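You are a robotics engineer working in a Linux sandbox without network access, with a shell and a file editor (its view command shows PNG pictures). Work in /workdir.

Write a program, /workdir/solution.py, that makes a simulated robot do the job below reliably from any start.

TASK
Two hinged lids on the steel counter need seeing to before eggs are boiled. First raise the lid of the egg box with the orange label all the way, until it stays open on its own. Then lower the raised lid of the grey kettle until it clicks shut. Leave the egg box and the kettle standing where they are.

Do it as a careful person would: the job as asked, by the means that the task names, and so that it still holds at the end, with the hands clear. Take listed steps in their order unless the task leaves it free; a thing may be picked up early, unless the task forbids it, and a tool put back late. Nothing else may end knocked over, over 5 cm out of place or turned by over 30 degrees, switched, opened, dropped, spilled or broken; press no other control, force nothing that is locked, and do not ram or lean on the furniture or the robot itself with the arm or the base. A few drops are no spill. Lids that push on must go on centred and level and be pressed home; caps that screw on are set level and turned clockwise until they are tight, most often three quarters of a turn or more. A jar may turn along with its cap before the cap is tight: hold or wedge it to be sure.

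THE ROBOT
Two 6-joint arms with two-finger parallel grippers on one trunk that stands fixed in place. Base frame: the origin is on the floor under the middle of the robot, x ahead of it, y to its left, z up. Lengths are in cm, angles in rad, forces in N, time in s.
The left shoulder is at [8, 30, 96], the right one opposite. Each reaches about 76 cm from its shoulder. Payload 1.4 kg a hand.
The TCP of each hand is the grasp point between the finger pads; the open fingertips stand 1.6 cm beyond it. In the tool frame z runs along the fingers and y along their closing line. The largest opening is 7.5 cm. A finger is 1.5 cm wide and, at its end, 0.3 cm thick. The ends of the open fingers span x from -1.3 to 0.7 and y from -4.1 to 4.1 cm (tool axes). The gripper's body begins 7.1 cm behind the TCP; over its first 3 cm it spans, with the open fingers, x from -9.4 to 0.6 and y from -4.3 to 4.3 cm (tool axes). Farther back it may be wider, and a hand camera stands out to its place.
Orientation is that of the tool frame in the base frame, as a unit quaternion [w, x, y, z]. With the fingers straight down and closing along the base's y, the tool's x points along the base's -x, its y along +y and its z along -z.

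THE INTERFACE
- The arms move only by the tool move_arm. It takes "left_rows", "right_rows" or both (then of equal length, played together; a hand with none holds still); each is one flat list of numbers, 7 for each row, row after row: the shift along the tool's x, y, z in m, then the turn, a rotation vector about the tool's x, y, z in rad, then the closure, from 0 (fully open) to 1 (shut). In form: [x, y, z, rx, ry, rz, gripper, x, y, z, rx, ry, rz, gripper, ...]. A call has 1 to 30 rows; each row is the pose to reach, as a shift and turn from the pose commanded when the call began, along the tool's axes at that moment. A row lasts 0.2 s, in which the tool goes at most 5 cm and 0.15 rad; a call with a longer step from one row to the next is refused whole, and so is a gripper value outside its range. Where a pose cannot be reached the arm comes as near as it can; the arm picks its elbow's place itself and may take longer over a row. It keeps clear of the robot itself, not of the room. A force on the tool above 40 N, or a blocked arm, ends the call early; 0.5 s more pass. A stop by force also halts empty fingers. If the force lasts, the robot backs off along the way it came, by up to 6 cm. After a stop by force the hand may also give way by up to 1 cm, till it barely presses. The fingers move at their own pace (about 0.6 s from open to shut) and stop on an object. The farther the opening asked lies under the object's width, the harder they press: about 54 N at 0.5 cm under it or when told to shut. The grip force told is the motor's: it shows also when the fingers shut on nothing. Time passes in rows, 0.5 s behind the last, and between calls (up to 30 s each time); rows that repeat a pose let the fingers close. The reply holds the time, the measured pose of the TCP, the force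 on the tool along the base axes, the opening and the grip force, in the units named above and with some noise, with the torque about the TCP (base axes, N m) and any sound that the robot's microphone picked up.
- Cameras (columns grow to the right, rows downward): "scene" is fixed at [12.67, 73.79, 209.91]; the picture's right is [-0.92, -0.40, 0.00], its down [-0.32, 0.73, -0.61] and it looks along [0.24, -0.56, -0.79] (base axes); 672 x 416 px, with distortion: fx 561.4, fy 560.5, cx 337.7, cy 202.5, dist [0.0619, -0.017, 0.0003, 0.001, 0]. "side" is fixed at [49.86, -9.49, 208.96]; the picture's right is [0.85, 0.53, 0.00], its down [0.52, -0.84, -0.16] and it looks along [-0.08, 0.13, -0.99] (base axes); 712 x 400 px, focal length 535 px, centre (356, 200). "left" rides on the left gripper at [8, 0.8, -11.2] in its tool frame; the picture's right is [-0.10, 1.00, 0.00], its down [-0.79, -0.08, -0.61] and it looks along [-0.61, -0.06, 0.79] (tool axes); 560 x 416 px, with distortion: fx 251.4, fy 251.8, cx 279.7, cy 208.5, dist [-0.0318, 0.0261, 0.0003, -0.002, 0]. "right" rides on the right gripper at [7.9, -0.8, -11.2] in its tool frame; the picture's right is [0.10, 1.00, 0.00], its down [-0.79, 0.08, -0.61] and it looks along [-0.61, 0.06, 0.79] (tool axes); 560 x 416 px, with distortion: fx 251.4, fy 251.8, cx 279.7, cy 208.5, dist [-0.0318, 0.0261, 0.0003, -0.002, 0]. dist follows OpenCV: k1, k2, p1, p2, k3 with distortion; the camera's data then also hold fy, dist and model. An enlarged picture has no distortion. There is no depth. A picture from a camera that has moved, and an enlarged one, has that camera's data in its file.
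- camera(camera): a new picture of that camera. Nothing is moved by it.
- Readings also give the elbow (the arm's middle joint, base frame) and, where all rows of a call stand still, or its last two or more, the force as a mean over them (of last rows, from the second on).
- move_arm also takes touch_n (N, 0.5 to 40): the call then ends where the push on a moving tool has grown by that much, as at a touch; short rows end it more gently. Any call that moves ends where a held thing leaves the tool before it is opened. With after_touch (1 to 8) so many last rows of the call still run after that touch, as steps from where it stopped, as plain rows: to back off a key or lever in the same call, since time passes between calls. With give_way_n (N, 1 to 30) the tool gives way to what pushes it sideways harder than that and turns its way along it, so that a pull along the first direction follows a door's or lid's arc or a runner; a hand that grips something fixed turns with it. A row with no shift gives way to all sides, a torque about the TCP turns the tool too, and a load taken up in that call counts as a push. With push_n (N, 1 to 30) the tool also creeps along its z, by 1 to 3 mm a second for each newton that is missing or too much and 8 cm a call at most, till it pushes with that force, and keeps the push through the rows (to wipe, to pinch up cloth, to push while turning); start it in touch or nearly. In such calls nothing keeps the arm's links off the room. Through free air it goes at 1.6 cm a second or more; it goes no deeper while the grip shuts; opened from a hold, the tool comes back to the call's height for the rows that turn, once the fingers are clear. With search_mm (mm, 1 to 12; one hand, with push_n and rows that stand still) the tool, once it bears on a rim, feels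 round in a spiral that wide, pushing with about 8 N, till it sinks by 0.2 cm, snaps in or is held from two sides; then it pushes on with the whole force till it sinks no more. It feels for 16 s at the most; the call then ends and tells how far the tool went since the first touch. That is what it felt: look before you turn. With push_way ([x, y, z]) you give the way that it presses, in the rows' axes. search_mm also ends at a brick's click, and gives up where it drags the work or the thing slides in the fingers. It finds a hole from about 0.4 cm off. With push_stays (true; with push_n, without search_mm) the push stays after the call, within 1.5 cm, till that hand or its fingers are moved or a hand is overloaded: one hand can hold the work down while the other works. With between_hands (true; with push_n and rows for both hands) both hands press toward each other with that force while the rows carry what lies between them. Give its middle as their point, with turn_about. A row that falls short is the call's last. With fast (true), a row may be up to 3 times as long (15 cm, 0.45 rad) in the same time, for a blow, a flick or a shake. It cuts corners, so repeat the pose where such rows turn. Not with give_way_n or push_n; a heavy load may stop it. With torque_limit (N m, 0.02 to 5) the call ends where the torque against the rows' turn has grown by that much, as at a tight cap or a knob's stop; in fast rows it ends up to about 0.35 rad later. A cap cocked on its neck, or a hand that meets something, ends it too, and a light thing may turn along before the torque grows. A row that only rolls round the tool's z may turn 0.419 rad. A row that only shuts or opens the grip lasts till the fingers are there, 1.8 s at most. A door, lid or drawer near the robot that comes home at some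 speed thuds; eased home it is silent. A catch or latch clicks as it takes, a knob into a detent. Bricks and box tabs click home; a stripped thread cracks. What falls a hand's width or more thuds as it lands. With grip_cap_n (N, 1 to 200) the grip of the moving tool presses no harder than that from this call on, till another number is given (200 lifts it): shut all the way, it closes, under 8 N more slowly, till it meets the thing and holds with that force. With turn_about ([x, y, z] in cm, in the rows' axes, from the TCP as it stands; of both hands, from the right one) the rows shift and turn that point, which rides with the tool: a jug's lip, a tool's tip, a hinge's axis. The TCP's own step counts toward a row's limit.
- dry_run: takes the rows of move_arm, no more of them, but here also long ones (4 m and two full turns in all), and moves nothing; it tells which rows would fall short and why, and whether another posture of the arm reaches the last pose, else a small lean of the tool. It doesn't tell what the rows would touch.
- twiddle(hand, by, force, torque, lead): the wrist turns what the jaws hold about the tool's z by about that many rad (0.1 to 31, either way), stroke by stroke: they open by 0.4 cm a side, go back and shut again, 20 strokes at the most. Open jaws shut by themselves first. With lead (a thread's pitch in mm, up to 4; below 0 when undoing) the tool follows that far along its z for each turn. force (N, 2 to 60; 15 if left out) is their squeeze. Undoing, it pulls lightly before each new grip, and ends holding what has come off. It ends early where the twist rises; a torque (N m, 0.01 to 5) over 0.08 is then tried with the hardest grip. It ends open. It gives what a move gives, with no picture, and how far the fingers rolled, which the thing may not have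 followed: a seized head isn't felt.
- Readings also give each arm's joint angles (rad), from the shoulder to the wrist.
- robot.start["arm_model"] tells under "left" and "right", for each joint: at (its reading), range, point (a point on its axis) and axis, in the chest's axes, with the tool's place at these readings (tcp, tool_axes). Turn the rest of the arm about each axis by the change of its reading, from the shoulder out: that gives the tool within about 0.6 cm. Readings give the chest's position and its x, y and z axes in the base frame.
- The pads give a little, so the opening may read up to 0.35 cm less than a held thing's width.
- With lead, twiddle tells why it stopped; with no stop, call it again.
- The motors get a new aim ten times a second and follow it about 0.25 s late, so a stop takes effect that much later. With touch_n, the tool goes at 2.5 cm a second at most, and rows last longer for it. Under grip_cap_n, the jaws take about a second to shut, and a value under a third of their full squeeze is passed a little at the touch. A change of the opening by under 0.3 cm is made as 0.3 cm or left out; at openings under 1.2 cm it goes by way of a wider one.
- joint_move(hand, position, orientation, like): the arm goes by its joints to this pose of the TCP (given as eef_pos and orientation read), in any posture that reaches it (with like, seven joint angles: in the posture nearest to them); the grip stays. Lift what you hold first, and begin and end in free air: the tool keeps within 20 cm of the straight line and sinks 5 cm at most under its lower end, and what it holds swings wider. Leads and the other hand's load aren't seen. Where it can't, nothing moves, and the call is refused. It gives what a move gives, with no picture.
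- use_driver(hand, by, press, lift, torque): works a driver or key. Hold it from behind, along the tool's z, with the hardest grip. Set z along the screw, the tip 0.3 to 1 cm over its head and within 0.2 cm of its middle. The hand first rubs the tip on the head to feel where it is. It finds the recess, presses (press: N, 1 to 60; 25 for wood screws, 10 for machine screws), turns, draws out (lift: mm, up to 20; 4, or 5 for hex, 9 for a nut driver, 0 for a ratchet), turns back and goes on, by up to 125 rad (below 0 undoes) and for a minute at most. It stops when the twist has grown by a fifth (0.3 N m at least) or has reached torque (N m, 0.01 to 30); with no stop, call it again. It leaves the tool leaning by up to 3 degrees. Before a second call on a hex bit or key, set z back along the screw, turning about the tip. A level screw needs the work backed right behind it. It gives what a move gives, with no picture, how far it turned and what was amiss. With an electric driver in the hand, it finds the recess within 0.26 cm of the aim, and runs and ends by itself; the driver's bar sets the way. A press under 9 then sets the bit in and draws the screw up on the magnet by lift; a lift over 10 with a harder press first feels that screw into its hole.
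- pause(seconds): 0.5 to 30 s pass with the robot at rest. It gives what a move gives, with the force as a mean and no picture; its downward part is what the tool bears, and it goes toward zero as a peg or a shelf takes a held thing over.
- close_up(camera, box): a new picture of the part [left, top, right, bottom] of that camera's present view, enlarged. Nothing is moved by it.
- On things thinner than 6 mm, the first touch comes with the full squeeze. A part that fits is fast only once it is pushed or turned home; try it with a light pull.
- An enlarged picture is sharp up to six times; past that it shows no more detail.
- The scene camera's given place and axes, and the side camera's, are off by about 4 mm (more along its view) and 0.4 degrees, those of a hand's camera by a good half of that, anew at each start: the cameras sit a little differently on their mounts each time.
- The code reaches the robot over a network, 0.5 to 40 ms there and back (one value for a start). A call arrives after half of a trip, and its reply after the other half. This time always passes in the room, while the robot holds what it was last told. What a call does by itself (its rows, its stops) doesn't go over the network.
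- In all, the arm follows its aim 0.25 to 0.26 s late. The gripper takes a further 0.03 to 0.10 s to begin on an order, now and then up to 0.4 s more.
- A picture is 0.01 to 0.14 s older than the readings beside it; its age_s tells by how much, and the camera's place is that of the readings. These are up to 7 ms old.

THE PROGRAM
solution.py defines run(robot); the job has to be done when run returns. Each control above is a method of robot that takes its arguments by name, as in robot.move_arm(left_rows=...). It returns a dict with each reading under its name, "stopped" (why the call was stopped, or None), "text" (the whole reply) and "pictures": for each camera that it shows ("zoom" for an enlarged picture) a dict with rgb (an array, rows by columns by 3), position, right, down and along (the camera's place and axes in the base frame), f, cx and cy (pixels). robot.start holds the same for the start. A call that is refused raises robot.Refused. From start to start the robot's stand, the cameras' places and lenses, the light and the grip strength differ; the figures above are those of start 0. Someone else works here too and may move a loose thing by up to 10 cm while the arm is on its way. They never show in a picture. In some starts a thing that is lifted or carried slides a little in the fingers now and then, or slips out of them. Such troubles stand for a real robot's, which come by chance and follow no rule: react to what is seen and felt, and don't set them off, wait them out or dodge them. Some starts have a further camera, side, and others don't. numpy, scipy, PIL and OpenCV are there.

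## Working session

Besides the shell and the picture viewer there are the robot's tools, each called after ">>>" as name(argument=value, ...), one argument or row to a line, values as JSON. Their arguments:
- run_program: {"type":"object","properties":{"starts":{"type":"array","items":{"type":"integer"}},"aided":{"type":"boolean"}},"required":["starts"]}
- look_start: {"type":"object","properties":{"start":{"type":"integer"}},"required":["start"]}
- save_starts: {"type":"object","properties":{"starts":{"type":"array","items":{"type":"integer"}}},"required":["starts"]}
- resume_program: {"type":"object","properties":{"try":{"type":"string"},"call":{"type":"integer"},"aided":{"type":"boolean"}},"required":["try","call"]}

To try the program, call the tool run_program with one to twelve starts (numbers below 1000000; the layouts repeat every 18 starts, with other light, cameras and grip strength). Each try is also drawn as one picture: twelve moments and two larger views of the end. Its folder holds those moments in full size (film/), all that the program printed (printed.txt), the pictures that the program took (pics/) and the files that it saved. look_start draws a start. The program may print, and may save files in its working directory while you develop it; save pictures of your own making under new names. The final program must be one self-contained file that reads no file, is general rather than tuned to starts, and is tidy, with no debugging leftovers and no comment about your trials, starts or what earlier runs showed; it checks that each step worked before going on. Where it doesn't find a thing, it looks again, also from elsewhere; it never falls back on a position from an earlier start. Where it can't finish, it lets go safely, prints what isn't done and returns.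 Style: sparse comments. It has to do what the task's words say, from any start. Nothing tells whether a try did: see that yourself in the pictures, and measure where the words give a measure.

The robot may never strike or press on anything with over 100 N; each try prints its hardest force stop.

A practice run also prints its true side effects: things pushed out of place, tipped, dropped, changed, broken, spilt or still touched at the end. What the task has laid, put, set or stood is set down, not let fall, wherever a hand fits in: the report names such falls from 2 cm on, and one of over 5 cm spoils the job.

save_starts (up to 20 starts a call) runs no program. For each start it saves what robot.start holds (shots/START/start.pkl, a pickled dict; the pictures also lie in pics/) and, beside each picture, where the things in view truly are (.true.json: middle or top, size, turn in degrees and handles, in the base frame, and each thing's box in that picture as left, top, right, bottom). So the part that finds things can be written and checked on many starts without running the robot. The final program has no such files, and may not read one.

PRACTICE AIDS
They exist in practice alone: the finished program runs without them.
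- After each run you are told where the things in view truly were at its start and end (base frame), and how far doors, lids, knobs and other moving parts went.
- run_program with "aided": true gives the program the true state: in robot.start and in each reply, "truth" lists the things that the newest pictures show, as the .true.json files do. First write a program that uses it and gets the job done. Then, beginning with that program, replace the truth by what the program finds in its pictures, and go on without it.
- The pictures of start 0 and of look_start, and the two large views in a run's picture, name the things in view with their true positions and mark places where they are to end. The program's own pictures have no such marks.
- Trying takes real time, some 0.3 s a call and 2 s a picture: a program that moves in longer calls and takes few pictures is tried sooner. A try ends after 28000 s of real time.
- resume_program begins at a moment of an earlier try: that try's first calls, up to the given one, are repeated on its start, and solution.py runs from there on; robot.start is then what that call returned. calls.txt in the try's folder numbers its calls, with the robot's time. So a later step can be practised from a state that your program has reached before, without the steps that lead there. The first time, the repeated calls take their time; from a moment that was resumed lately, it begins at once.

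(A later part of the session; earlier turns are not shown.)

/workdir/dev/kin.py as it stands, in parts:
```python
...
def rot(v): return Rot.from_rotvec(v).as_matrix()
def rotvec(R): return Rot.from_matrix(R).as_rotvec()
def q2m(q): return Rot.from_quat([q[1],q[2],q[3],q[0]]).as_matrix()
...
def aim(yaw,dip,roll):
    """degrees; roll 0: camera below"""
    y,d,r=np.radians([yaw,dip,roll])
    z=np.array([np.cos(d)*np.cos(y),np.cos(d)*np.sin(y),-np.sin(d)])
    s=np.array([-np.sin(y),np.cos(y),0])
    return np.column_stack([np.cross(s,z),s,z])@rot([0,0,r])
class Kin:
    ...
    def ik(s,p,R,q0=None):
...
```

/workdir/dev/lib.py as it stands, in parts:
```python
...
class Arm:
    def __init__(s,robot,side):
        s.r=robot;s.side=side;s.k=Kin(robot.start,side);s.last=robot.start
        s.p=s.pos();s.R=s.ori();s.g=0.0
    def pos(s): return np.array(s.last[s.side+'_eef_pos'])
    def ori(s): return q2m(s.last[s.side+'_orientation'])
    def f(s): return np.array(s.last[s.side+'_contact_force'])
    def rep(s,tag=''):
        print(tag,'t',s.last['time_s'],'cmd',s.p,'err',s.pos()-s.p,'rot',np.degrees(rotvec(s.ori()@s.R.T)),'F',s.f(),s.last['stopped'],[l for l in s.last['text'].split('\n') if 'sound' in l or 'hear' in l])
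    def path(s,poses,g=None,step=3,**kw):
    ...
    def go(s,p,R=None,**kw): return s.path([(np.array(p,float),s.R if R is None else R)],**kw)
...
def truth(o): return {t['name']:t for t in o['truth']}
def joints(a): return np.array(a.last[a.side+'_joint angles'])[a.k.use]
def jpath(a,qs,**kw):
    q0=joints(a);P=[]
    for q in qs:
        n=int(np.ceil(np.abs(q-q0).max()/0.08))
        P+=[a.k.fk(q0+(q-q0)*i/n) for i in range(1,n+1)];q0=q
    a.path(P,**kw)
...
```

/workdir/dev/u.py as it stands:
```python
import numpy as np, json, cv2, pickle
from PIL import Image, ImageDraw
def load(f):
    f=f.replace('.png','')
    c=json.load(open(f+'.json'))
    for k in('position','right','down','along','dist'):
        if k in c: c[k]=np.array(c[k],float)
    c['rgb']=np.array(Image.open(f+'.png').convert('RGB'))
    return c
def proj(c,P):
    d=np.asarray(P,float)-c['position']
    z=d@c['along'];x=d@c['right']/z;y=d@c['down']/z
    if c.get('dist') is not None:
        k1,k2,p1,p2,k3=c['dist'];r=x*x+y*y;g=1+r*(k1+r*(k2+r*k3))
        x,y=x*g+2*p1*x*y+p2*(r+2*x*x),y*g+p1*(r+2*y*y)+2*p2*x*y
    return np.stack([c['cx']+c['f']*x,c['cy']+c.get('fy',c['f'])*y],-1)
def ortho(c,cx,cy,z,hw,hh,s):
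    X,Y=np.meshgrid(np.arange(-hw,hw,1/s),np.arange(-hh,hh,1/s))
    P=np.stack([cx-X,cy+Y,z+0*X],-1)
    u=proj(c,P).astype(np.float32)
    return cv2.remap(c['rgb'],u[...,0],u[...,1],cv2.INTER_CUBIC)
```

View /workdir/dev/m0.png

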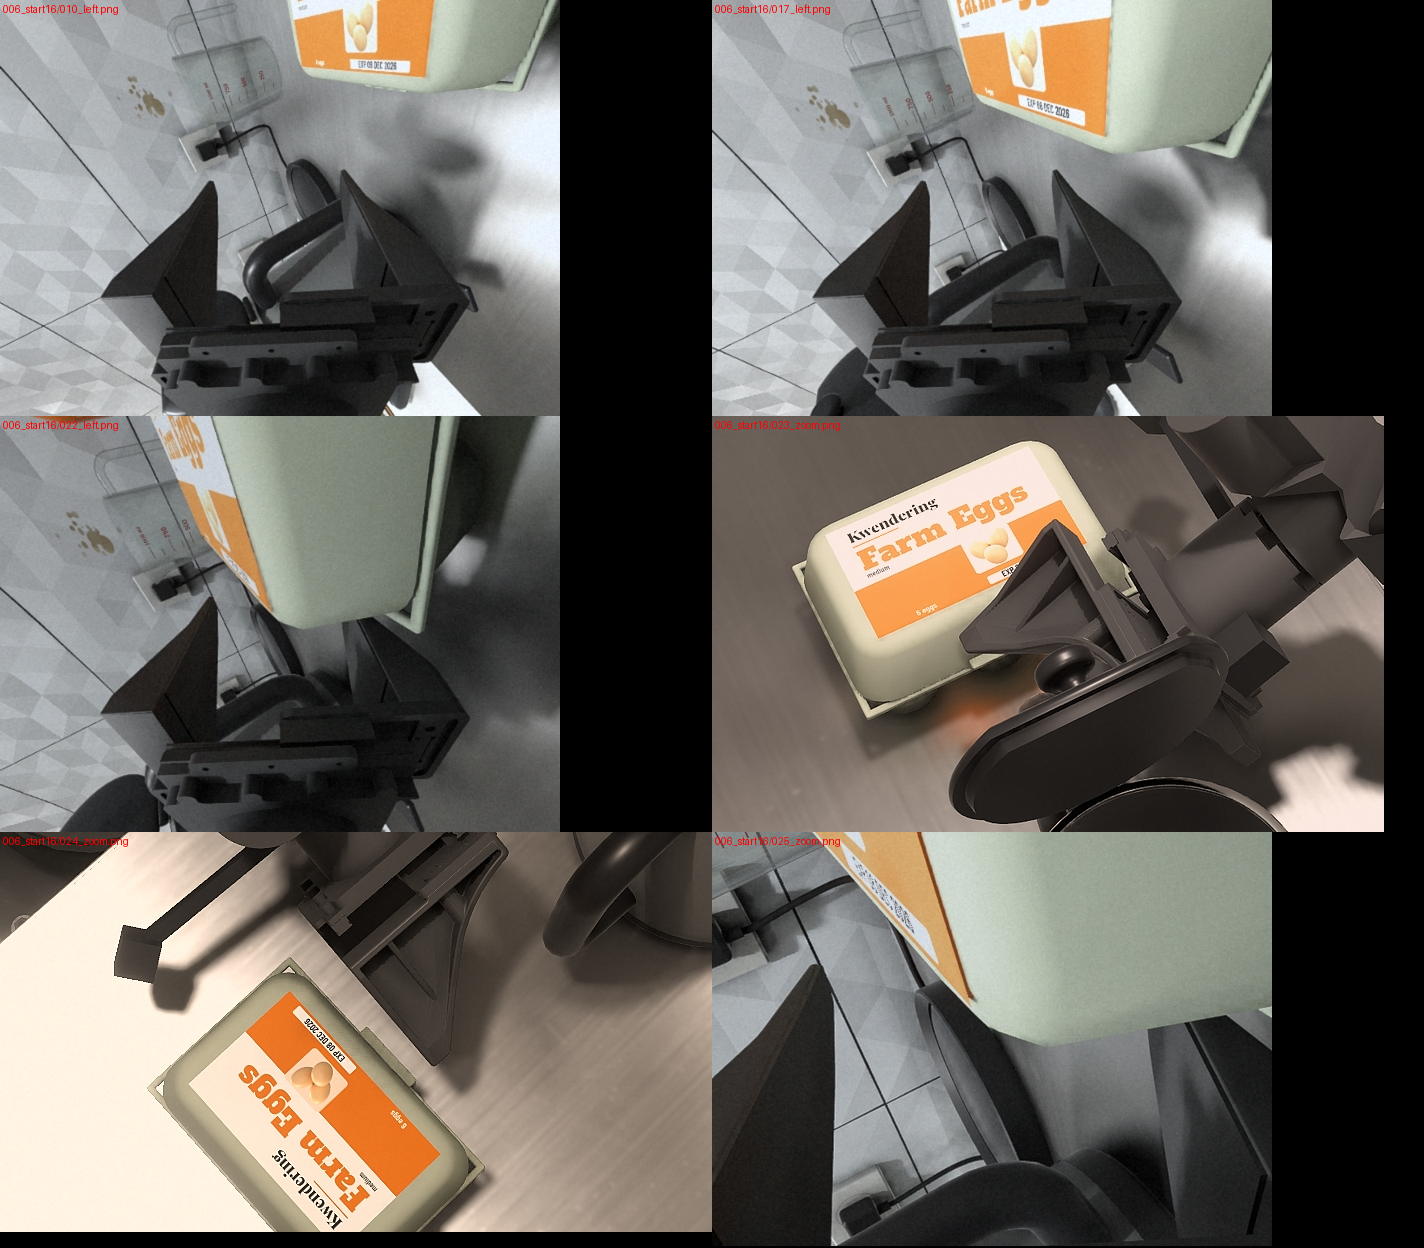

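```bash
cd /workdir; cat runs/006_start16/calls.txt | tail -6; cat > dev/e3.py <<'E'
def st(a,tag):
    t=truth(a.last)
    print(tag,'pos',a.pos(),'F',a.f(),'lid',t['egg box lid']['now'],'box',t['egg box']['centre'],t['egg box']['yaw'],t['egg box']['tilt'],[l for l in a.last['text'].split('\n') if 'sound' in l or 'hear' in l])
def run(robot):
    a=Arm(robot,'left');p0=a.p.copy()
    robot.camera(camera='side')
    for d in (0.5,1.0,1.3,1.6,1.9):
        a.go(p0+[0,-d,0]);st(a,'in %.1f'%d)
    robot.camera(camera='side')
    p1=a.p.copy()
    for h in (0.5,1,1.5,2):
        a.go(p1+[0,0,h]);st(a,'up %.1f'%h)
    for th in (10,20,30,40,50,60,70,80,90,100,110,120):
        r=10.8-min(th,60)/60*3.5;t=np.radians(th)
        a.go(p1+[0,r*np.cos(t)-10.8,0.8+r*np.sin(t)]);st(a,'arc %d'%th)
    robot.camera(camera='left')
E
cat dev/kin.py dev/lib.py dev/e3.py > solution.py; sed -i "s/s.k=Kin(robot.start,side)/s.k=Kin(robot.start,side) if 'arm_model' in robot.start else None/" dev/lib.py solution.py
```

```text
17 22.0 s move_arm
18 22.7 s move_arm
19 22.7 s camera
20 22.8 s close_up
21 22.8 s close_up
22 22.8 s close_up
```

>>> resume_program(
  try="runs/006_start16",
  call=19,
  aided=true,
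)

```text
start 16: the program ran to its end; ended at 38 s after 24 calls; force stops 0; side effects: eggs lid was not taken as far as it goes; picture: runs/007_start16/film.png
truly, at the start (base frame, cm): egg box lid middle [53.0, -17.0, 96.9], turned to -0.0 degrees (shut 0.0, open 150.0); kettle lid middle [55.1, 6.7, 116.6], turned to 81.8 degrees (shut 0.0, open 82.0); kettle switch middle [45.3, 6.5, 93.2], turned to 0.0 degrees (shut 0.0, open 14.0); kettle middle [55.0, 8.9, 100.8], turned -90.0 degrees; mixer bowl middle [59.0, 50.2, 101.2], turned -90.0 degrees; stand mixer beater middle [59.0, 52.0, 102.7], turned to 0.0 degrees (shut 0.0, open 180.0); egg box middle [53.0, -17.0, 92.7], turned -180.0 degrees; stand mixer head middle [67.1, 52.0, 118.2], turned to -0.0 degrees (shut 0.0, open 50.0)
truly, at the end (base frame, cm): egg box lid middle [54.4, -23.9, 100.1], turned to 49.5 degrees (shut 0.0, open 150.0); kettle lid middle [55.1, 6.7, 116.6], turned to 81.8 degrees (shut 0.0, open 82.0); egg middle [53.5, -17.8, 94.1], turned -52.0 degrees; egg middle [54.2, -22.7, 94.1], turned 8.0 degrees; egg middle [48.5, -18.4, 94.1], turned 68.0 degrees; egg middle [49.2, -23.4, 94.1], turned 128.0 degrees; egg box middle [53.9, -20.2, 92.7], turned -172.0 degrees; egg middle [58.5, -17.1, 94.1], turned -172.0 degrees; egg middle [59.2, -22.0, 94.1], turned -112.0 degrees; sponge middle [70.0, -35.0, 92.6]; kettle switch middle [45.3, 6.5, 93.2], turned to 0.0 degrees (shut 0.0, open 14.0); top sink unit drawer middle [57.5, -2.0, 78.7], slid to 0.0 (shut 0.0, open 47.5); kettle middle [55.0, 8.9, 100.8], turned -90.0 degrees; measuring jug middle [83.5, -11.5, 98.2], turned -90.0 degrees; washing-up liquid middle [85.0, -27.0, 102.1], turned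 -90.0 degrees; lid middle [85.0, -27.0, 112.4], turned -90.0 degrees
truly, parts that move: egg box lid turns from 0 (shut) to 150 (open) degrees: -0 at the start, -0 to 49.5 on the way, 49.5 at the end; kettle lid turns from 0 (shut) to 82 (open) degrees: 81.8 at the start, 81.8 to 81.8 on the way, 81.8 at the end; kettle switch turns from 0 (shut) to 14 (open) degrees: 0 at the start, 0 to 0 on the way, 0 at the end; stand mixer beater turns from 0 (shut) to 180 (open) degrees: 0 at the start, 0 to 0 on the way, 0 at the end; stand mixer head turns from 0 (shut) to 50 (open) degrees: -0 at the start, -0 to -0 on the way, -0 at the end; top sink unit drawer slides from 0 (shut) to 475 (open) mm: 0 at the start, 0 to 0 on the way, 0 at the end; second sink unit drawer slides from 0 (shut) to 475 (open) mm: 0 at the start, 0 to 0 on the way, 0 at the end
in 0.5 pos [ 52.17 -10.23  97.72] F [-4.8  5.8 -1.1] lid -0.0 box [53.0, -17.0, 92.7] -180.0 0 []
in 1.0 pos [ 52.23 -10.72  97.72] F [-3.2  5.1 -0.2] lid -0.0 box [53.0, -17.0, 92.7] -180.0 0 []
in 1.3 pos [ 52.21 -11.04  97.7 ] F [-4.7  6.8 -0.5] lid -0.0 box [53.0, -17.0, 92.7] -180.0 0 []
in 1.6 pos [ 52.18 -11.39  97.72] F [-5.2  8.7 -0.9] lid -0.0 box [53.0, -17.0, 92.7] -180.0 0 []
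in 1.9 pos [ 52.22 -11.59  97.73] F [-3.6  5.5 -0.8] lid -0.0 box [53.0, -17.0, 92.7] -180.0 0 []
up 0.5 pos [ 52.22 -11.64  97.94] F [-2.5  4.4 -1. ] lid -0.0 box [53.0, -17.0, 92.7] -180.0 0 []
up 1.0 pos [ 52.25 -11.64  98.22] F [-2.7  5.6 -2. ] lid -0.0 box [53.0, -17.0, 92.7] -180.0 0 []
up 1.5 pos [ 52.26 -11.67  98.42] F [-1.2  3.2 -2. ] lid -0.0 box [53.0, -17.0, 92.7] -180.0 0 []
up 2.0 pos [ 52.23 -11.63  98.47] F [-0.3  1.7 -2.3] lid -0.0 box [53.0, -17.0, 92.7] -180.0 0 []
arc 10 pos [ 52.19 -11.97  99.55] F [-5.8  9.2 -1.5] lid 1.2 box [53.0, -17.2, 92.7] -179.0 0 []
arc 20 pos [ 52.24 -12.98 101.31] F [-4.7  9.2 -1. ] lid 11.2 box [53.1, -17.9, 92.7] -178.0 0 []
arc 30 pos [ 52.4  -14.17 102.95] F [-7.  11.3 -2. ] lid 20.4 box [53.4, -18.7, 92.7] -177.0 0 []
arc 40 pos [ 52.58 -15.5  104.11] F [-6.2 11.3 -2.6] lid 27.4 box [53.7, -19.4, 92.7] -176.0 0 []
arc 50 pos [ 52.6  -16.87 104.83] F [-6.  11.5 -2.6] lid 33.5 box [53.8, -20.1, 92.7] -173.0 0 []
arc 60 pos [ 52.6  -16.87 104.85] F [-4.2  7.8 -1.7] lid 33.6 box [53.8, -20.1, 92.7] -173.0 0 []
arc 70 pos [ 52.79 -18.06 105.43] F [-6.1 10.1 -3.2] lid 41.2 box [53.9, -20.2, 92.7] -172.0 0 []
arc 80 pos [ 52.61 -19.47 105.41] F [-6.3 12.4 -3.8] lid 47.6 box [53.9, -20.2, 92.7] -172.0 0 []
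arc 90 pos [ 52.72 -20.15 104.67] F [-1.1  2.1 -0.2] lid 49.5 box [53.9, -20.2, 92.7] -172.0 0 []
arc 100 pos [ 52.68 -20.2  102.11] F [ 1.5  0.5 -3. ] lid 49.5 box [53.9, -20.2, 92.7] -172.0 0 []
arc 110 pos [ 52.58 -20.42 103.74] F [ 1.5 -0.5 -2.6] lid 49.5 box [53.9, -20.2, 92.7] -172.0 0 []
arc 120 pos [ 52.51 -20.67 103.62] F [ 0.5  0.4 -1. ] lid 49.5 box [53.9, -20.2, 92.7] -172.0 0 []
```

View /workdir/runs/007_start16/film.png

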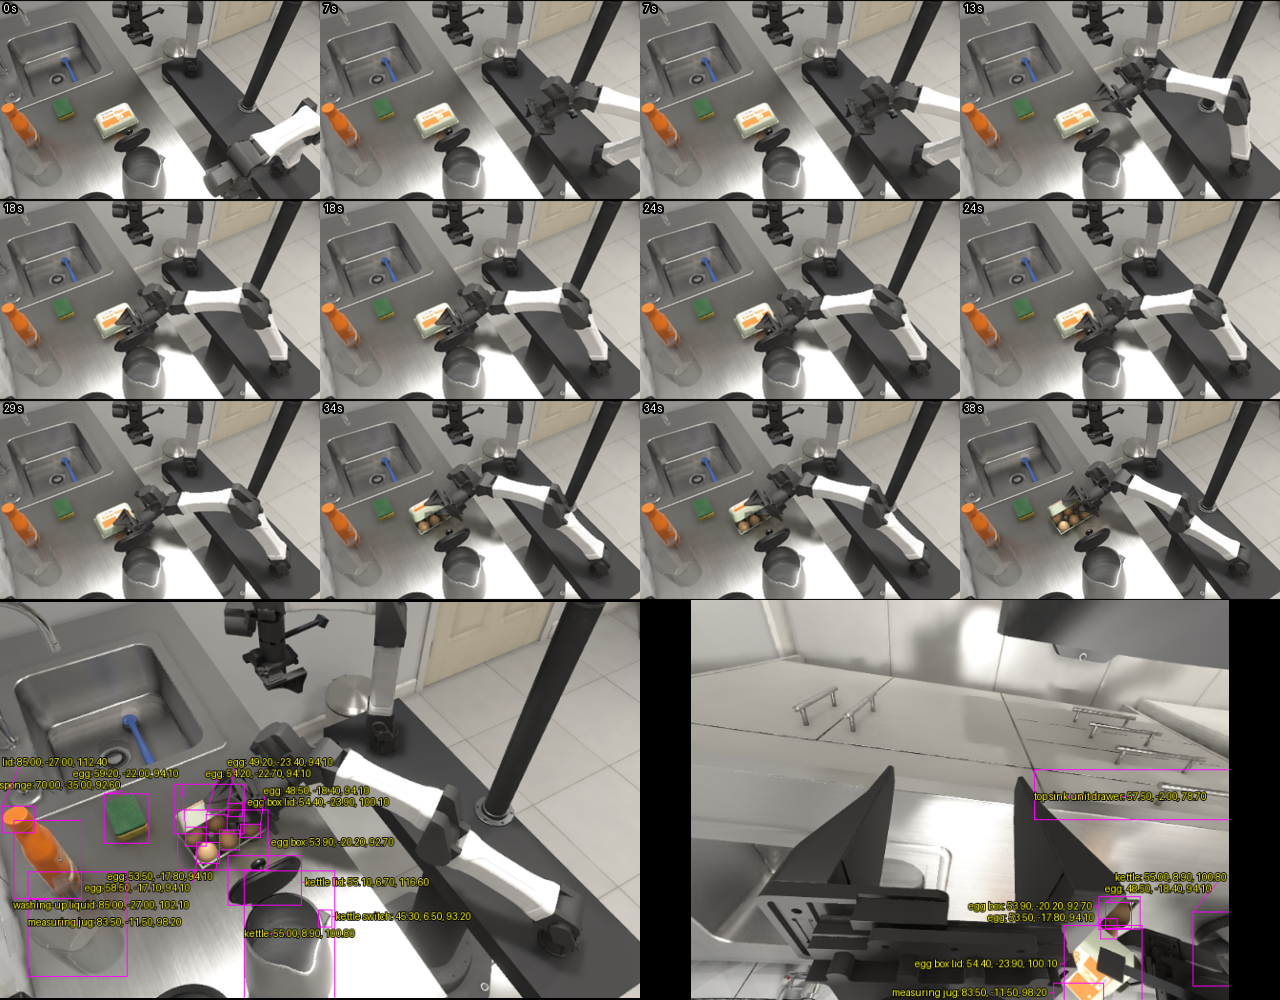

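```bash
cd /workdir; python3 - <<'E'
import pickle,glob
import numpy as np
S=set()
for f in glob.glob('shots/*/start.pkl'):
    d=pickle.load(open(f,'rb'))
    for k,p in d['pictures'].items(): S.add((k,p.get('model'),p['rgb'].shape, len(p.get('dist',[]))))
print(S)
import sys;sys.path.insert(0,'dev')
from kin import *
np.set_printoptions(precision=3,suppress=True)
for s in range(6):
    d=pickle.load(open(f'shots/{s}/start.pkl','rb'));p=d['pictures']['right'];R=q2m(d['right_orientation'])
    print(R.T@(p['position']-d['right_eef_pos']),R.T@p['along'],p['f'],p['dist'],d['pictures']['scene']['dist'])
E
cat > dev/vis.py <<'E'
import cv2
COUNTER=91.0
LABEL_Z=8.3
def rz(a): return rot([0,0,a])
class View:
    def __init__(s,pic):
        s.rgb=np.asarray(pic['rgb'],np.float32);s.h,s.w=s.rgb.shape[:2]
        s.p=np.array(pic['position'],float);s.R=Rot.from_matrix(np.column_stack([pic['right'],pic['down'],pic['along']])).as_matrix()
        s.f=pic['f'];s.fy=pic.get('fy',s.f);s.c=np.array([pic['cx'],pic['cy']])-0.5
        s.dist=pic.get('dist')
    def pixel(s,P):
        d=(P-s.p)@s.R;z=np.maximum(d[...,2],0.5);x=np.clip(d[...,0]/z,-2,2);y=np.clip(d[...,1]/z,-2,2)
        if s.dist is not None:
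            k1,k2,p1,p2,k3=s.dist;r=x*x+y*y;g=1+r*(k1+r*(k2+r*k3))
            x,y=x*g+2*p1*x*y+p2*(r+2*x*x),y*g+p1*(r+2*y*y)+2*p2*x*y
        return np.stack([s.f*x,s.fy*y],-1)+s.c
    def inside(s,u,m=1): return (u[...,0]>=m)&(u[...,1]>=m)&(u[...,0]<=s.w-1-m)&(u[...,1]<=s.h-1-m)
def sample(img,u):
    from scipy.ndimage import map_coordinates
    return map_coordinates(img,[u[...,1],u[...,0]],order=1,mode='nearest')
E
python3 - <<'E'
import sys;sys.path.insert(0,'/workdir/dev')
from u import *
c=load('/workdir/runs/003_start1/pics/003_zoom')
im=ortho(c,58,-17,99.3,7,5,100).astype(float)
o=im[...,0]-im[...,2];L=im.mean(2)
def edges(p,n=6):
    g=np.abs(np.gradient(p));out=[]
    for i in range(n):
        k=g.argmax();w=slice(max(0,k-6),k+7);out.append(round(float((g[w]*np.arange(len(p))[w]).sum()/g[w].sum()),1));g[max(0,k-12):k+13]=0
    return sorted(out)
print('x band',edges(o[600:700].mean(0),4),'x strip',edges(o[818:826].mean(0),4))
print('y left',edges(o[:,140:170].mean(1),2),'y right',edges(o[:,1220:1260].mean(1),2),'y egg/strip',edges(o[560:,950:968].mean(1),4))
print('white x',edges(L[190:210].mean(0),4),'white y',edges(L[:400,900:1200].mean(1),2))
E
```

```text
{('left', 'radial', (416, 560, 3), 5), ('side', None, (400, 712, 3), 0), ('scene', 'radial', (416, 672, 3), 5), ('right', 'radial', (416, 560, 3), 5)}
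[  7.896  -0.829 -11.308] [-0.608  0.058  0.791] 251.4 [-0.032  0.026  0.    -0.002  0.   ] [ 0.062 -0.017  0.     0.001  0.   ]
[  7.919  -0.664 -11.282] [-0.609  0.059  0.791] 251.4 [-0.032  0.026  0.    -0.002  0.   ] [ 0.062 -0.017  0.     0.001  0.   ]
[  7.921  -0.647 -11.307] [-0.61   0.058  0.79 ] 251.4 [-0.032  0.026  0.    -0.002  0.   ] [ 0.062 -0.017  0.     0.001  0.   ]
[  7.98   -0.876 -11.307] [-0.608  0.06   0.792] 251.4 [-0.032  0.026  0.    -0.002  0.   ] [ 0.062 -0.017  0.     0.001  0.   ]
[  7.875  -0.815 -11.258] [-0.608  0.059  0.792] 251.4 [-0.032  0.026  0.    -0.002  0.   ] [ 0.062 -0.017  0.     0.001  0.   ]
[  8.036  -0.716 -11.275] [-0.609  0.059  0.791] 251.4 [-0.032  0.026  0.    -0.002  0.   ] [ 0.062 -0.017  0.     0.001  0.   ]
x band [134.8, 712.1, 974.2, 1277.8] x strip [135.6, 746.1, 1186.3, 1277.2]
y left [569.3, 881.2] y right [569.1, 881.1] y egg/strip [220.2, 255.9, 305.9, 323.0]
white x [5.6, 29.2, 133.9, 1277.8] white y [32.0, 172.0]
```

```bash
cd /workdir; cat >> dev/vis.py <<'E'
def orange(rgb):
    grey=np.median(rgb[...,0]+1)/np.median(rgb[...,2]+1)
    return rgb[...,0]-rgb[...,2]*np.clip(grey,0.75,1.3)
def label_art(blur,res=20):
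    y,x=(np.mgrid[-5*res:5*res,-7*res:7*res]+0.5)/res
    def patch(x0,x1,y0,y1):
        return np.clip(np.minimum(x-x0,x1-x)*res+.5,0,1)*np.clip(np.minimum(y-y0,y1-y)*res+.5,0,1)
    art=patch(-5.77,5.77,0.43,3.58)-0.9*patch(-2.7,-0.06,0.43,2.58)+0.4*patch(-2.45,-0.3,0.5,2.2)-0.95*patch(-4.85,-0.4,2.93,3.44)
    art+=0.55*(patch(0.3,4.8,-1.5,-0.45)+patch(-4.4,-0.3,-1.5,-0.3))
    return x,y,cv2.GaussianBlur(art.astype(np.float32),(0,0),blur*res)
def label_points(blur,step,margin):
    x,y,art=label_art(blur)
    keep=(abs(x)<5.77+margin)&(abs(y)<3.58+margin)
    if blur<0.2: keep&=(y>0.1)|(y<-2.6)
    keep[np.arange(len(y))%step>0]=False;keep[:,np.arange(x.shape[1])%step>0]=False
    return np.column_stack([x[keep],y[keep],np.full(keep.sum(),LABEL_Z)]),art[keep]
def standard(a):
    a=a-a.mean(-1,keepdims=True);return a/(np.sqrt((a*a).mean(-1,keepdims=True))+1e-6)
def fit_label(view,p,R,tilt_prior,shift=0):
    """p,R: box pose; returns refined pose and correlation"""
    img=orange(view.rgb);centre=np.array([0,1,LABEL_Z])
    scale=view.f/np.linalg.norm(p+R@centre-view.p)
    for blur,step,margin in((0.5,10,1.0),(0.25,5,0.7),(0.06,2,0.45)):
        P,art=label_points(blur,step,margin)
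        im=cv2.GaussianBlur(img,(0,0),max(0.6,0.6*blur*scale))
        if shift:
            best=(-1,)
            for a in np.arange(-shift,shift+.01,0.025):
                for b in np.arange(-shift,shift+.01,0.025):
                    Q=rot(view.R@[a,b,0]);u=view.pixel((P@R.T+p-view.p)@Q.T+view.p);m=view.inside(u)
                    if m.mean()>0.3:
                        s=np.mean(standard(sample(im,u[m]))*standard(art[m]))*m.mean()**0.15
                        if s>best[0]:best=(s,Q)
            if best[0]<0:return p,R,0
            p,R=best[1]@(p-view.p)+view.p,best[1]@R;shift=0
        m=view.inside(view.pixel(P@R.T+p),3)
        if m.mean()<0.25:return p,R,0
        P,art=P[m]-centre,standard(art[m]);c=p+R@centre
        def seen(v): return standard(sample(im,view.pixel(P@(rot(v[3:]/10)@R).T+c+v[:3])))
        def res(v):
            RR=rot(v[3:]/10)@R
            return np.r_[(seen(v)-art)*10/np.sqrt(len(art)),tilt_prior*RR[:2,2],tilt_prior/10*((c+v[:3]-RR@centre)[2]-COUNTER)]
        v=least_squares(lambda v:res(v-1),np.ones(6),diff_step=0.01,max_nfev=25).x-1
        R=rot(v[3:]/10)@R;p=c+v[:3]-R@centre
    u=view.pixel(P@R.T+c+v[:3])
    return p,R,float(np.mean(standard(sample(im,u))*art))
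E
cat > dev/t1.py <<'E'
import sys,time;sys.path.insert(0,'/workdir/dev')
exec(open('/workdir/dev/kin.py').read());exec(open('/workdir/dev/vis.py').read())
from u import load,Image,ImageDraw
np.set_printoptions(precision=2,suppress=True,linewidth=170)
def draw(v,p,R,lines,sc=1):
    im=cv2.resize(v.rgb.astype(np.uint8),None,fx=sc,fy=sc,interpolation=cv2.INTER_CUBIC)
    for L in lines:
        L=np.array(L,float);P=np.concatenate([np.linspace(a,b,12) for a,b in zip(L,L[1:])]);u=(v.pixel(P@R.T+p)+.5)*sc-.5
        cv2.polylines(im,[(u*16).astype(np.int32)],False,(0,80,255),1,cv2.LINE_AA,4)
    return im
def rect(x0,x1,y0,y1,z):return[[x0,y0,z],[x1,y0,z],[x1,y1,z],[x0,y1,z],[x0,y0,z]]
BOX=[rect(-5.77,5.77,.43,3.58,8.3),rect(-7.8,7.8,-5.3,5.3,3.4),rect(-2,2,5.2,5.85,4.0)]
if __name__=='__main__':
  import glob
  ims=[]
  for f in sorted(glob.glob('/workdir/runs/006_start16/pics/*left.png'))[1:]+['/workdir/runs/006_start16/pics/024_zoom.png']+sorted(glob.glob('/workdir/runs/004_start1/pics/*left.png'))[1:]:
    v=View(load(f));t=time.time();B=np.array([53,-17,91.]) if '16' in f.split('/')[3] else np.array([58,-17,91.])
    p,R,s=fit_label(v,B,np.eye(3),30 if 'zoom' in f else 1,0 if 'zoom' in f else 0.175)
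    print(f[-30:],'ncc %.2f'%s,'cam true-read',R.T@(v.p-p)+B-v.p,'rot err',np.degrees(rotvec(R.T)),'%.2f'%(time.time()-t))
    cam=np.array([8,.8,-11.2]);Rc=np.column_stack([[-.1,1,0],[-.79,-.08,-.61],[-.61,-.06,.79]]);Rt=v.R@Rot.from_matrix(Rc).as_matrix().T;tcp=v.p-Rt@cam
    print('    tcp true-read',R.T@(tcp-p)+B-tcp)
    ims.append(draw(v,p,R,BOX)[:400,:560])
  Image.fromarray(np.vstack([np.hstack(ims[1:4]),np.hstack(ims[4:7])])).save('/workdir/dev/m0.png')
E
python3 dev/t1.py
```

```text
/006_start16/pics/006_left.png ncc 0.96 cam true-read [-0.39 -0.05 -0.88] rot err [ 6.79  0.48 -2.85] 0.15
    tcp true-read [-0.03 -0.22 -0.05]
/006_start16/pics/010_left.png ncc 0.96 cam true-read [-0.22 -0.04 -0.85] rot err [ 6.81  0.74 -2.58] 0.13
    tcp true-read [ 0.09 -0.11 -0.04]
/006_start16/pics/017_left.png ncc 0.96 cam true-read [-0.25 -0.02 -0.89] rot err [ 6.66  0.78 -2.64] 0.15
    tcp true-read [ 0.07 -0.09 -0.11]
/006_start16/pics/022_left.png ncc 0.91 cam true-read [-0.25  0.04 -0.84] rot err [ 6.59  0.75 -2.7 ] 0.17
    tcp true-read [ 0.08 -0.05 -0.06]
/006_start16/pics/024_zoom.png ncc 0.98 cam true-read [ 0.48 -0.13 -0.  ] rot err [ 0.18  0.29 -0.01] 0.15
    tcp true-read [ 0.42 -0.09  0.02]
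s/004_start1/pics/007_left.png ncc 0.96 cam true-read [ 0.87 -1.02  0.64] rot err [0.76 0.98 2.6 ] 0.14
    tcp true-read [ 0.74 -0.38  0.43]
s/004_start1/pics/012_left.png ncc 0.72 cam true-read [-0.85 -0.88  0.13] rot err [0.49 0.15 5.03] 0.15
    tcp true-read [ 0.2  -0.34  0.01]
```

View /workdir/dev/m0.png

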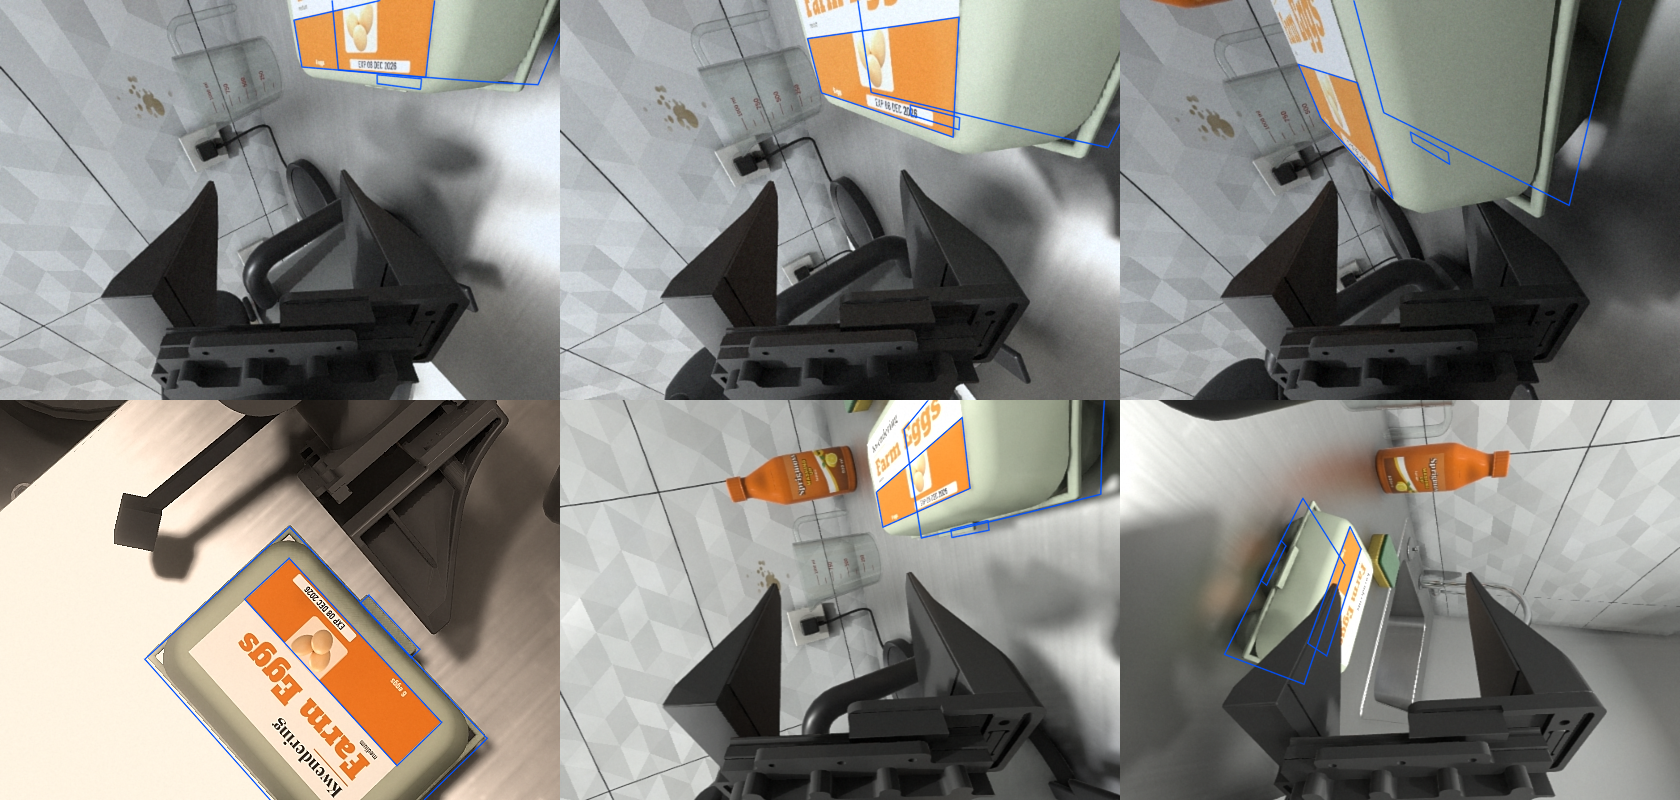

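```bash
cd /workdir; cat > dev/t2.py <<'E'
exec(open('/workdir/dev/t1.py').read().split("if __name__")[0])
import sys
LABEL_Z=float(sys.argv[1])
BOX=[rect(-5.77,5.77,.43,3.58,LABEL_Z),rect(-7.8,7.8,-5.3,5.3,3.4),rect(-2,2,5.2,5.9,3.8),rect(-2,2,5.2,5.9,4.2)]
ims=[]
for f,B,box in[('006_start16/pics/017_left',[53,-17,91],(330,40,560,190)),('006_start16/pics/022_left',[53,-17,91],(250,90,480,240)),('004_start1/pics/007_left',[58,-17,91],(320,20,550,170)),('003_start17/pics/001_zoom',[53,-17,91],(170,180,400,330)),('003_start17/pics/003_zoom',[53,-17,91],(200,100,430,250)),('003_start1/pics/001_zoom',[58,-17,91],(160,140,390,290))]:
    v=View(load('/workdir/runs/'+f));B=np.array(B,float)
    p,R,s=fit_label(v,B,np.eye(3),30 if 'zoom' in f else 1,0 if 'zoom' in f else 0.175)
    print(f,s,p-B,np.degrees(rotvec(R)))
    ims.append(draw(v,p,R,BOX,3)[box[1]*3:box[3]*3,box[0]*3:box[2]*3])
Image.fromarray(np.vstack([np.hstack(ims[0:2]),np.hstack(ims[2:4]),np.hstack(ims[4:6])])).save('/workdir/dev/m0.png')
E
python3 dev/t2.py 7.6
```

```text
006_start16/pics/017_left 0.9607403874397278 [ 0.44 -1.02  1.77] [-6.66 -0.78  2.64]
006_start16/pics/022_left 0.5995287299156189 [-5.59 -0.61  1.49] [-5.52  3.61  4.16]
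004_start1/pics/007_left 0.9641592502593994 [-0.85  0.02  0.44] [-0.76 -0.98 -2.6 ]
003_start17/pics/001_zoom 0.9703003764152527 [-0.02  0.29  0.01] [ 0.03 -0.41  0.23]
003_start17/pics/003_zoom 0.9909348487854004 [-0.24 -0.55 -0.  ] [ 0.    0.05 -0.03]
003_start1/pics/001_zoom 0.9893855452537537 [-1.2  -0.58 -0.01] [-0.05  0.4   0.1 ]
```

View /workdir/dev/m0.png

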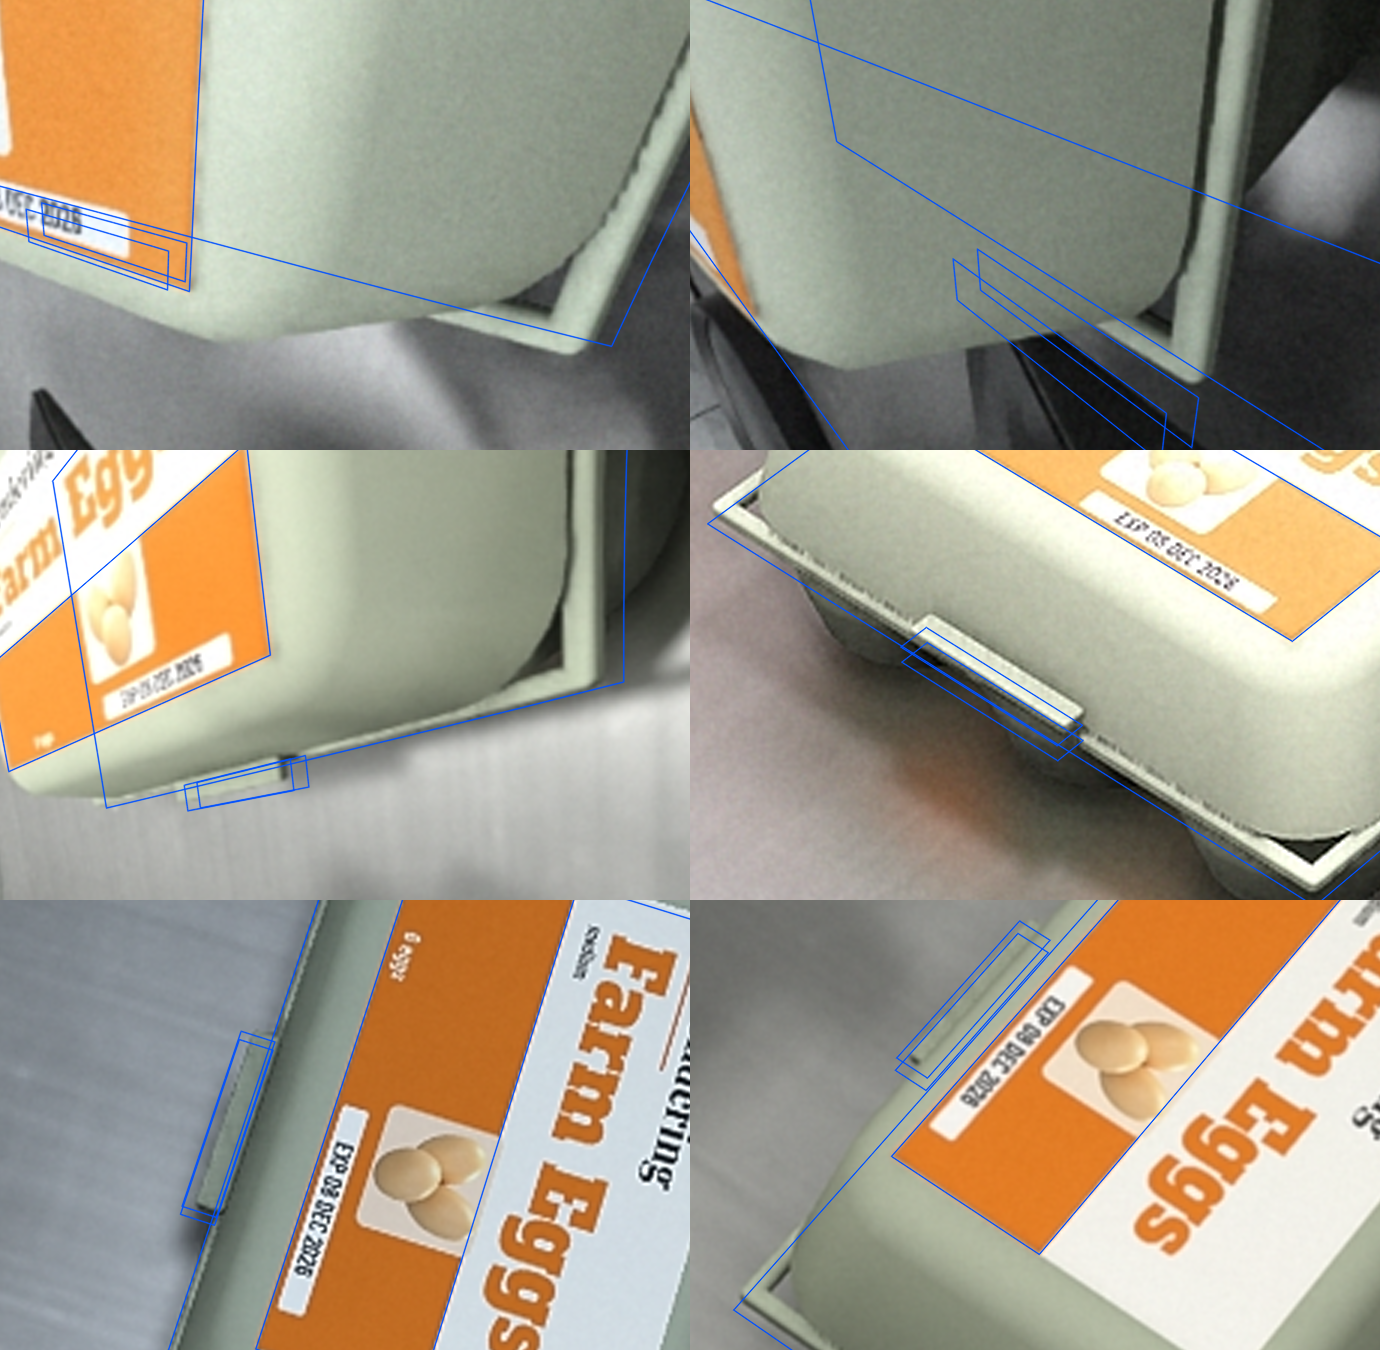

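```bash
cd /workdir; cat > dev/t3.py <<'E'
exec(open('/workdir/dev/t1.py').read().split("if __name__")[0])
V=[]
for f,B,box in[('006_start16/pics/017_left',[53,-17,91],(330,40)),('006_start16/pics/022_left',[53,-17,91],(250,90)),('004_start1/pics/007_left',[58,-17,91],(320,20)),('003_start17/pics/001_zoom',[53,-17,91],(170,180)),('003_start17/pics/003_zoom',[53,-17,91],(200,100)),('003_start1/pics/001_zoom',[58,-17,91],(160,140))]:
    v=View(load('/workdir/runs/'+f));B=np.array(B,float)
    p,R,s=fit_label(v,B,np.eye(3),30 if 'zoom' in f else 1,0 if 'zoom' in f else 0.175);V.append((v,p,R,np.array(box)))
for name,obs in dict(near=[(0,567,352),(1,507,380),(2,592,232),(3,623,430),(5,52,397)],far=[(2,97,353),(3,23,53)],tabnear=[(3,373,272),(5,218,158),(2,282,328),(4,197,305)],tabfar=[(3,223,180),(5,332,30),(2,180,350),(4,255,132)]).items():
    def r(X): return np.concatenate([(V[i][0].pixel(V[i][2]@X+V[i][1])+.5)-(V[i][3]+np.array([a,b])/3) for i,a,b in obs])
    o=least_squares(r,[0,5,4.]);print(name,o.x,o.fun)
E
python3 dev/t3.py
```

```text
near [-7.67  5.19  4.58] [ 1.57 -0.56 -0.89  0.26 -1.74  0.4   0.06  1.47 -0.13  0.14]
far [7.86 5.02 4.45] [-0.51 -0.23 -0.03  0.31]
tabnear [-1.97  5.6   5.23] [ 0.78  1.2   0.66 -0.1  -0.94  0.64  0.07 -0.03]
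tabfar [1.85 5.61 5.21] [ 0.48  0.73  1.77 -1.45 -0.14  0.67 -0.68  1.44]
```

```bash
cd /workdir; python3 - <<'E'
s=open('dev/vis.py').read()
s=s.replace('LABEL_Z=8.3','LABEL_Z=7.2').replace("patch(-5.77,5.77,0.43,3.58)-0.9*patch(-2.7,-0.06,0.43,2.58)+0.4*patch(-2.45,-0.3,0.5,2.2)-0.95*patch(-4.85,-0.4,2.93,3.44)","patch(-5.82,5.82,0.43,3.61)-0.9*patch(-2.73,-0.06,0.43,2.6)+0.4*patch(-2.47,-0.3,0.5,2.2)-0.95*patch(-4.89,-0.4,2.96,3.47)").replace('5.77+','5.82+').replace('3.58+','3.61+')
s=s.replace("""        def res(v):
            RR=rot(v[3:]/10)@R
            return np.r_[(seen(v)-art)*10/np.sqrt(len(art)),tilt_prior*RR[:2,2],tilt_prior/10*((c+v[:3]-RR@centre)[2]-COUNTER)]""","""        def res(v):
            RR=rot(v[3:]/10)@R
            return np.r_[(seen(v)-art)*10/np.sqrt(len(art)),tilt_prior*(RR[:,2]-up),tilt_prior/10*(c+v[:3]-c0)@up]""").replace("    scale=view.f","    up=R[:,2];c0=p+R@centre\n    scale=view.f")
open('dev/vis.py','w').write(s)
E
cat > dev/e4.py <<'E'
TIP=np.array([0.6,3.75,1.6]);HINGE=np.array([0,-5.3,3.5])
def st(a,tag):
    t=truth(a.last)
    print(tag,'F',a.f(),'lid',t['egg box lid']['now'],'box',t['egg box']['centre'],t['egg box']['yaw'],t['egg box']['tilt'],[l for l in a.last['text'].split('\n') if 'sound' in l or 'hear' in l])
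class H(Arm):
    d=np.zeros(3);E=np.eye(3)
    def tip(s,tip=TIP): return s.pos()+s.d+s.E@s.ori()@tip
    def reach(s,goal,R,tip=TIP,tol=0.1,n=4,**kw):
        Rr=s.E.T@R;p=goal-R@tip-s.d
        for i in range(n):
            e=p-s.pos();w=rotvec(Rr@s.ori().T)
            if np.linalg.norm(goal-s.tip(tip))<tol:break
            if i==0 and np.linalg.norm(e)>4: s.go(p,Rr,**kw)
            else: s.go(s.p+(1 if i==0 else 0.8)*e,rot((1 if i==0 else 0.5)*w)@s.R,**kw)
    def view(s):
        v=View(s.r.camera(camera=s.side)['pictures'][s.side]);c=s.pos()
        v.p=c+s.d+s.E@(v.p-c);v.R=s.E@v.R;return v
    def register(s,B,RB,shift=0):
        p,R,q=fit_label(s.view(),B,RB,1,shift)
        Q=RB@R.T;c=s.pos();s.d=Q@(c+s.d-p)+B-c;s.E=Q@s.E
        print('   reg %.2f'%q,'d',s.d,'E',np.degrees(rotvec(s.E)),'tip',RB.T@(s.tip()-B),'read',s.pos())
def transit(a,p,R):
    sg=1
    q,e=a.k.ik(p,R,np.array([0.5,0.4,1.8,0,2,-1.3]));print('ik',q,e)
    q0=joints(a)
    v1=np.array([q0[0],-0.45,2.0,1.2,1.57,0]);v2=np.array([q[0],-0.45,2.0,1.2,1.57,0]);v3=np.r_[q[0],-0.4,2.2,0.2,q[4],q[5]]
    jpath(a,[v1,v2,v3,q]);a.go(p,R)
def run(robot):
    tr=truth(robot.start);B=np.array(tr['egg box']['centre']);B[2]=91;RB=np.eye(3)
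    a=H(robot,'right')
    R=aim(-3,25,-90)
    transit(a,B+[-6,8,13]-R@TIP,R);a.rep('jm')
    robot.camera(camera='side')
    a.register(B,RB,0.175)
    a.reach(B+[-0.5,7.2,7],R,tol=0.3);a.register(B,RB)
    a.reach(B+[-0.5,7.0,2.3],R);a.register(B,RB)
    for y in(6.2,5.8,5.5,5.2,4.9):
        a.reach(B+[-0.5,y,2.3],R,tol=0.08);a.register(B,RB);st(a,'in %.1f'%y)
    pickle.dump((a.p,a.R,a.d,a.E),open('s.pkl','wb'))
    for th in(5,10,15,20,27,35,45,55,65):
        Q=rot([np.radians(th),0,0])
        a.reach(B+HINGE+Q@(np.array([-0.5,5.4,3.7])-HINGE)-[0,0,0.7],R,tol=0.15,n=3)
        st(a,'arc %d'%th)
        p,RL,q=fit_label(a.view(),B+HINGE-Q@HINGE,Q,1,0.05)
        print('    lid %.2f'%q,np.degrees(rotvec(RL)),'hinge',p+RL@HINGE-B-HINGE,'tip in lid',RL.T@(a.tip()+[0,0,.7]-p))
E
cat dev/kin.py dev/vis.py dev/lib.py dev/e4.py > solution.py
```

```text
(no output)
```

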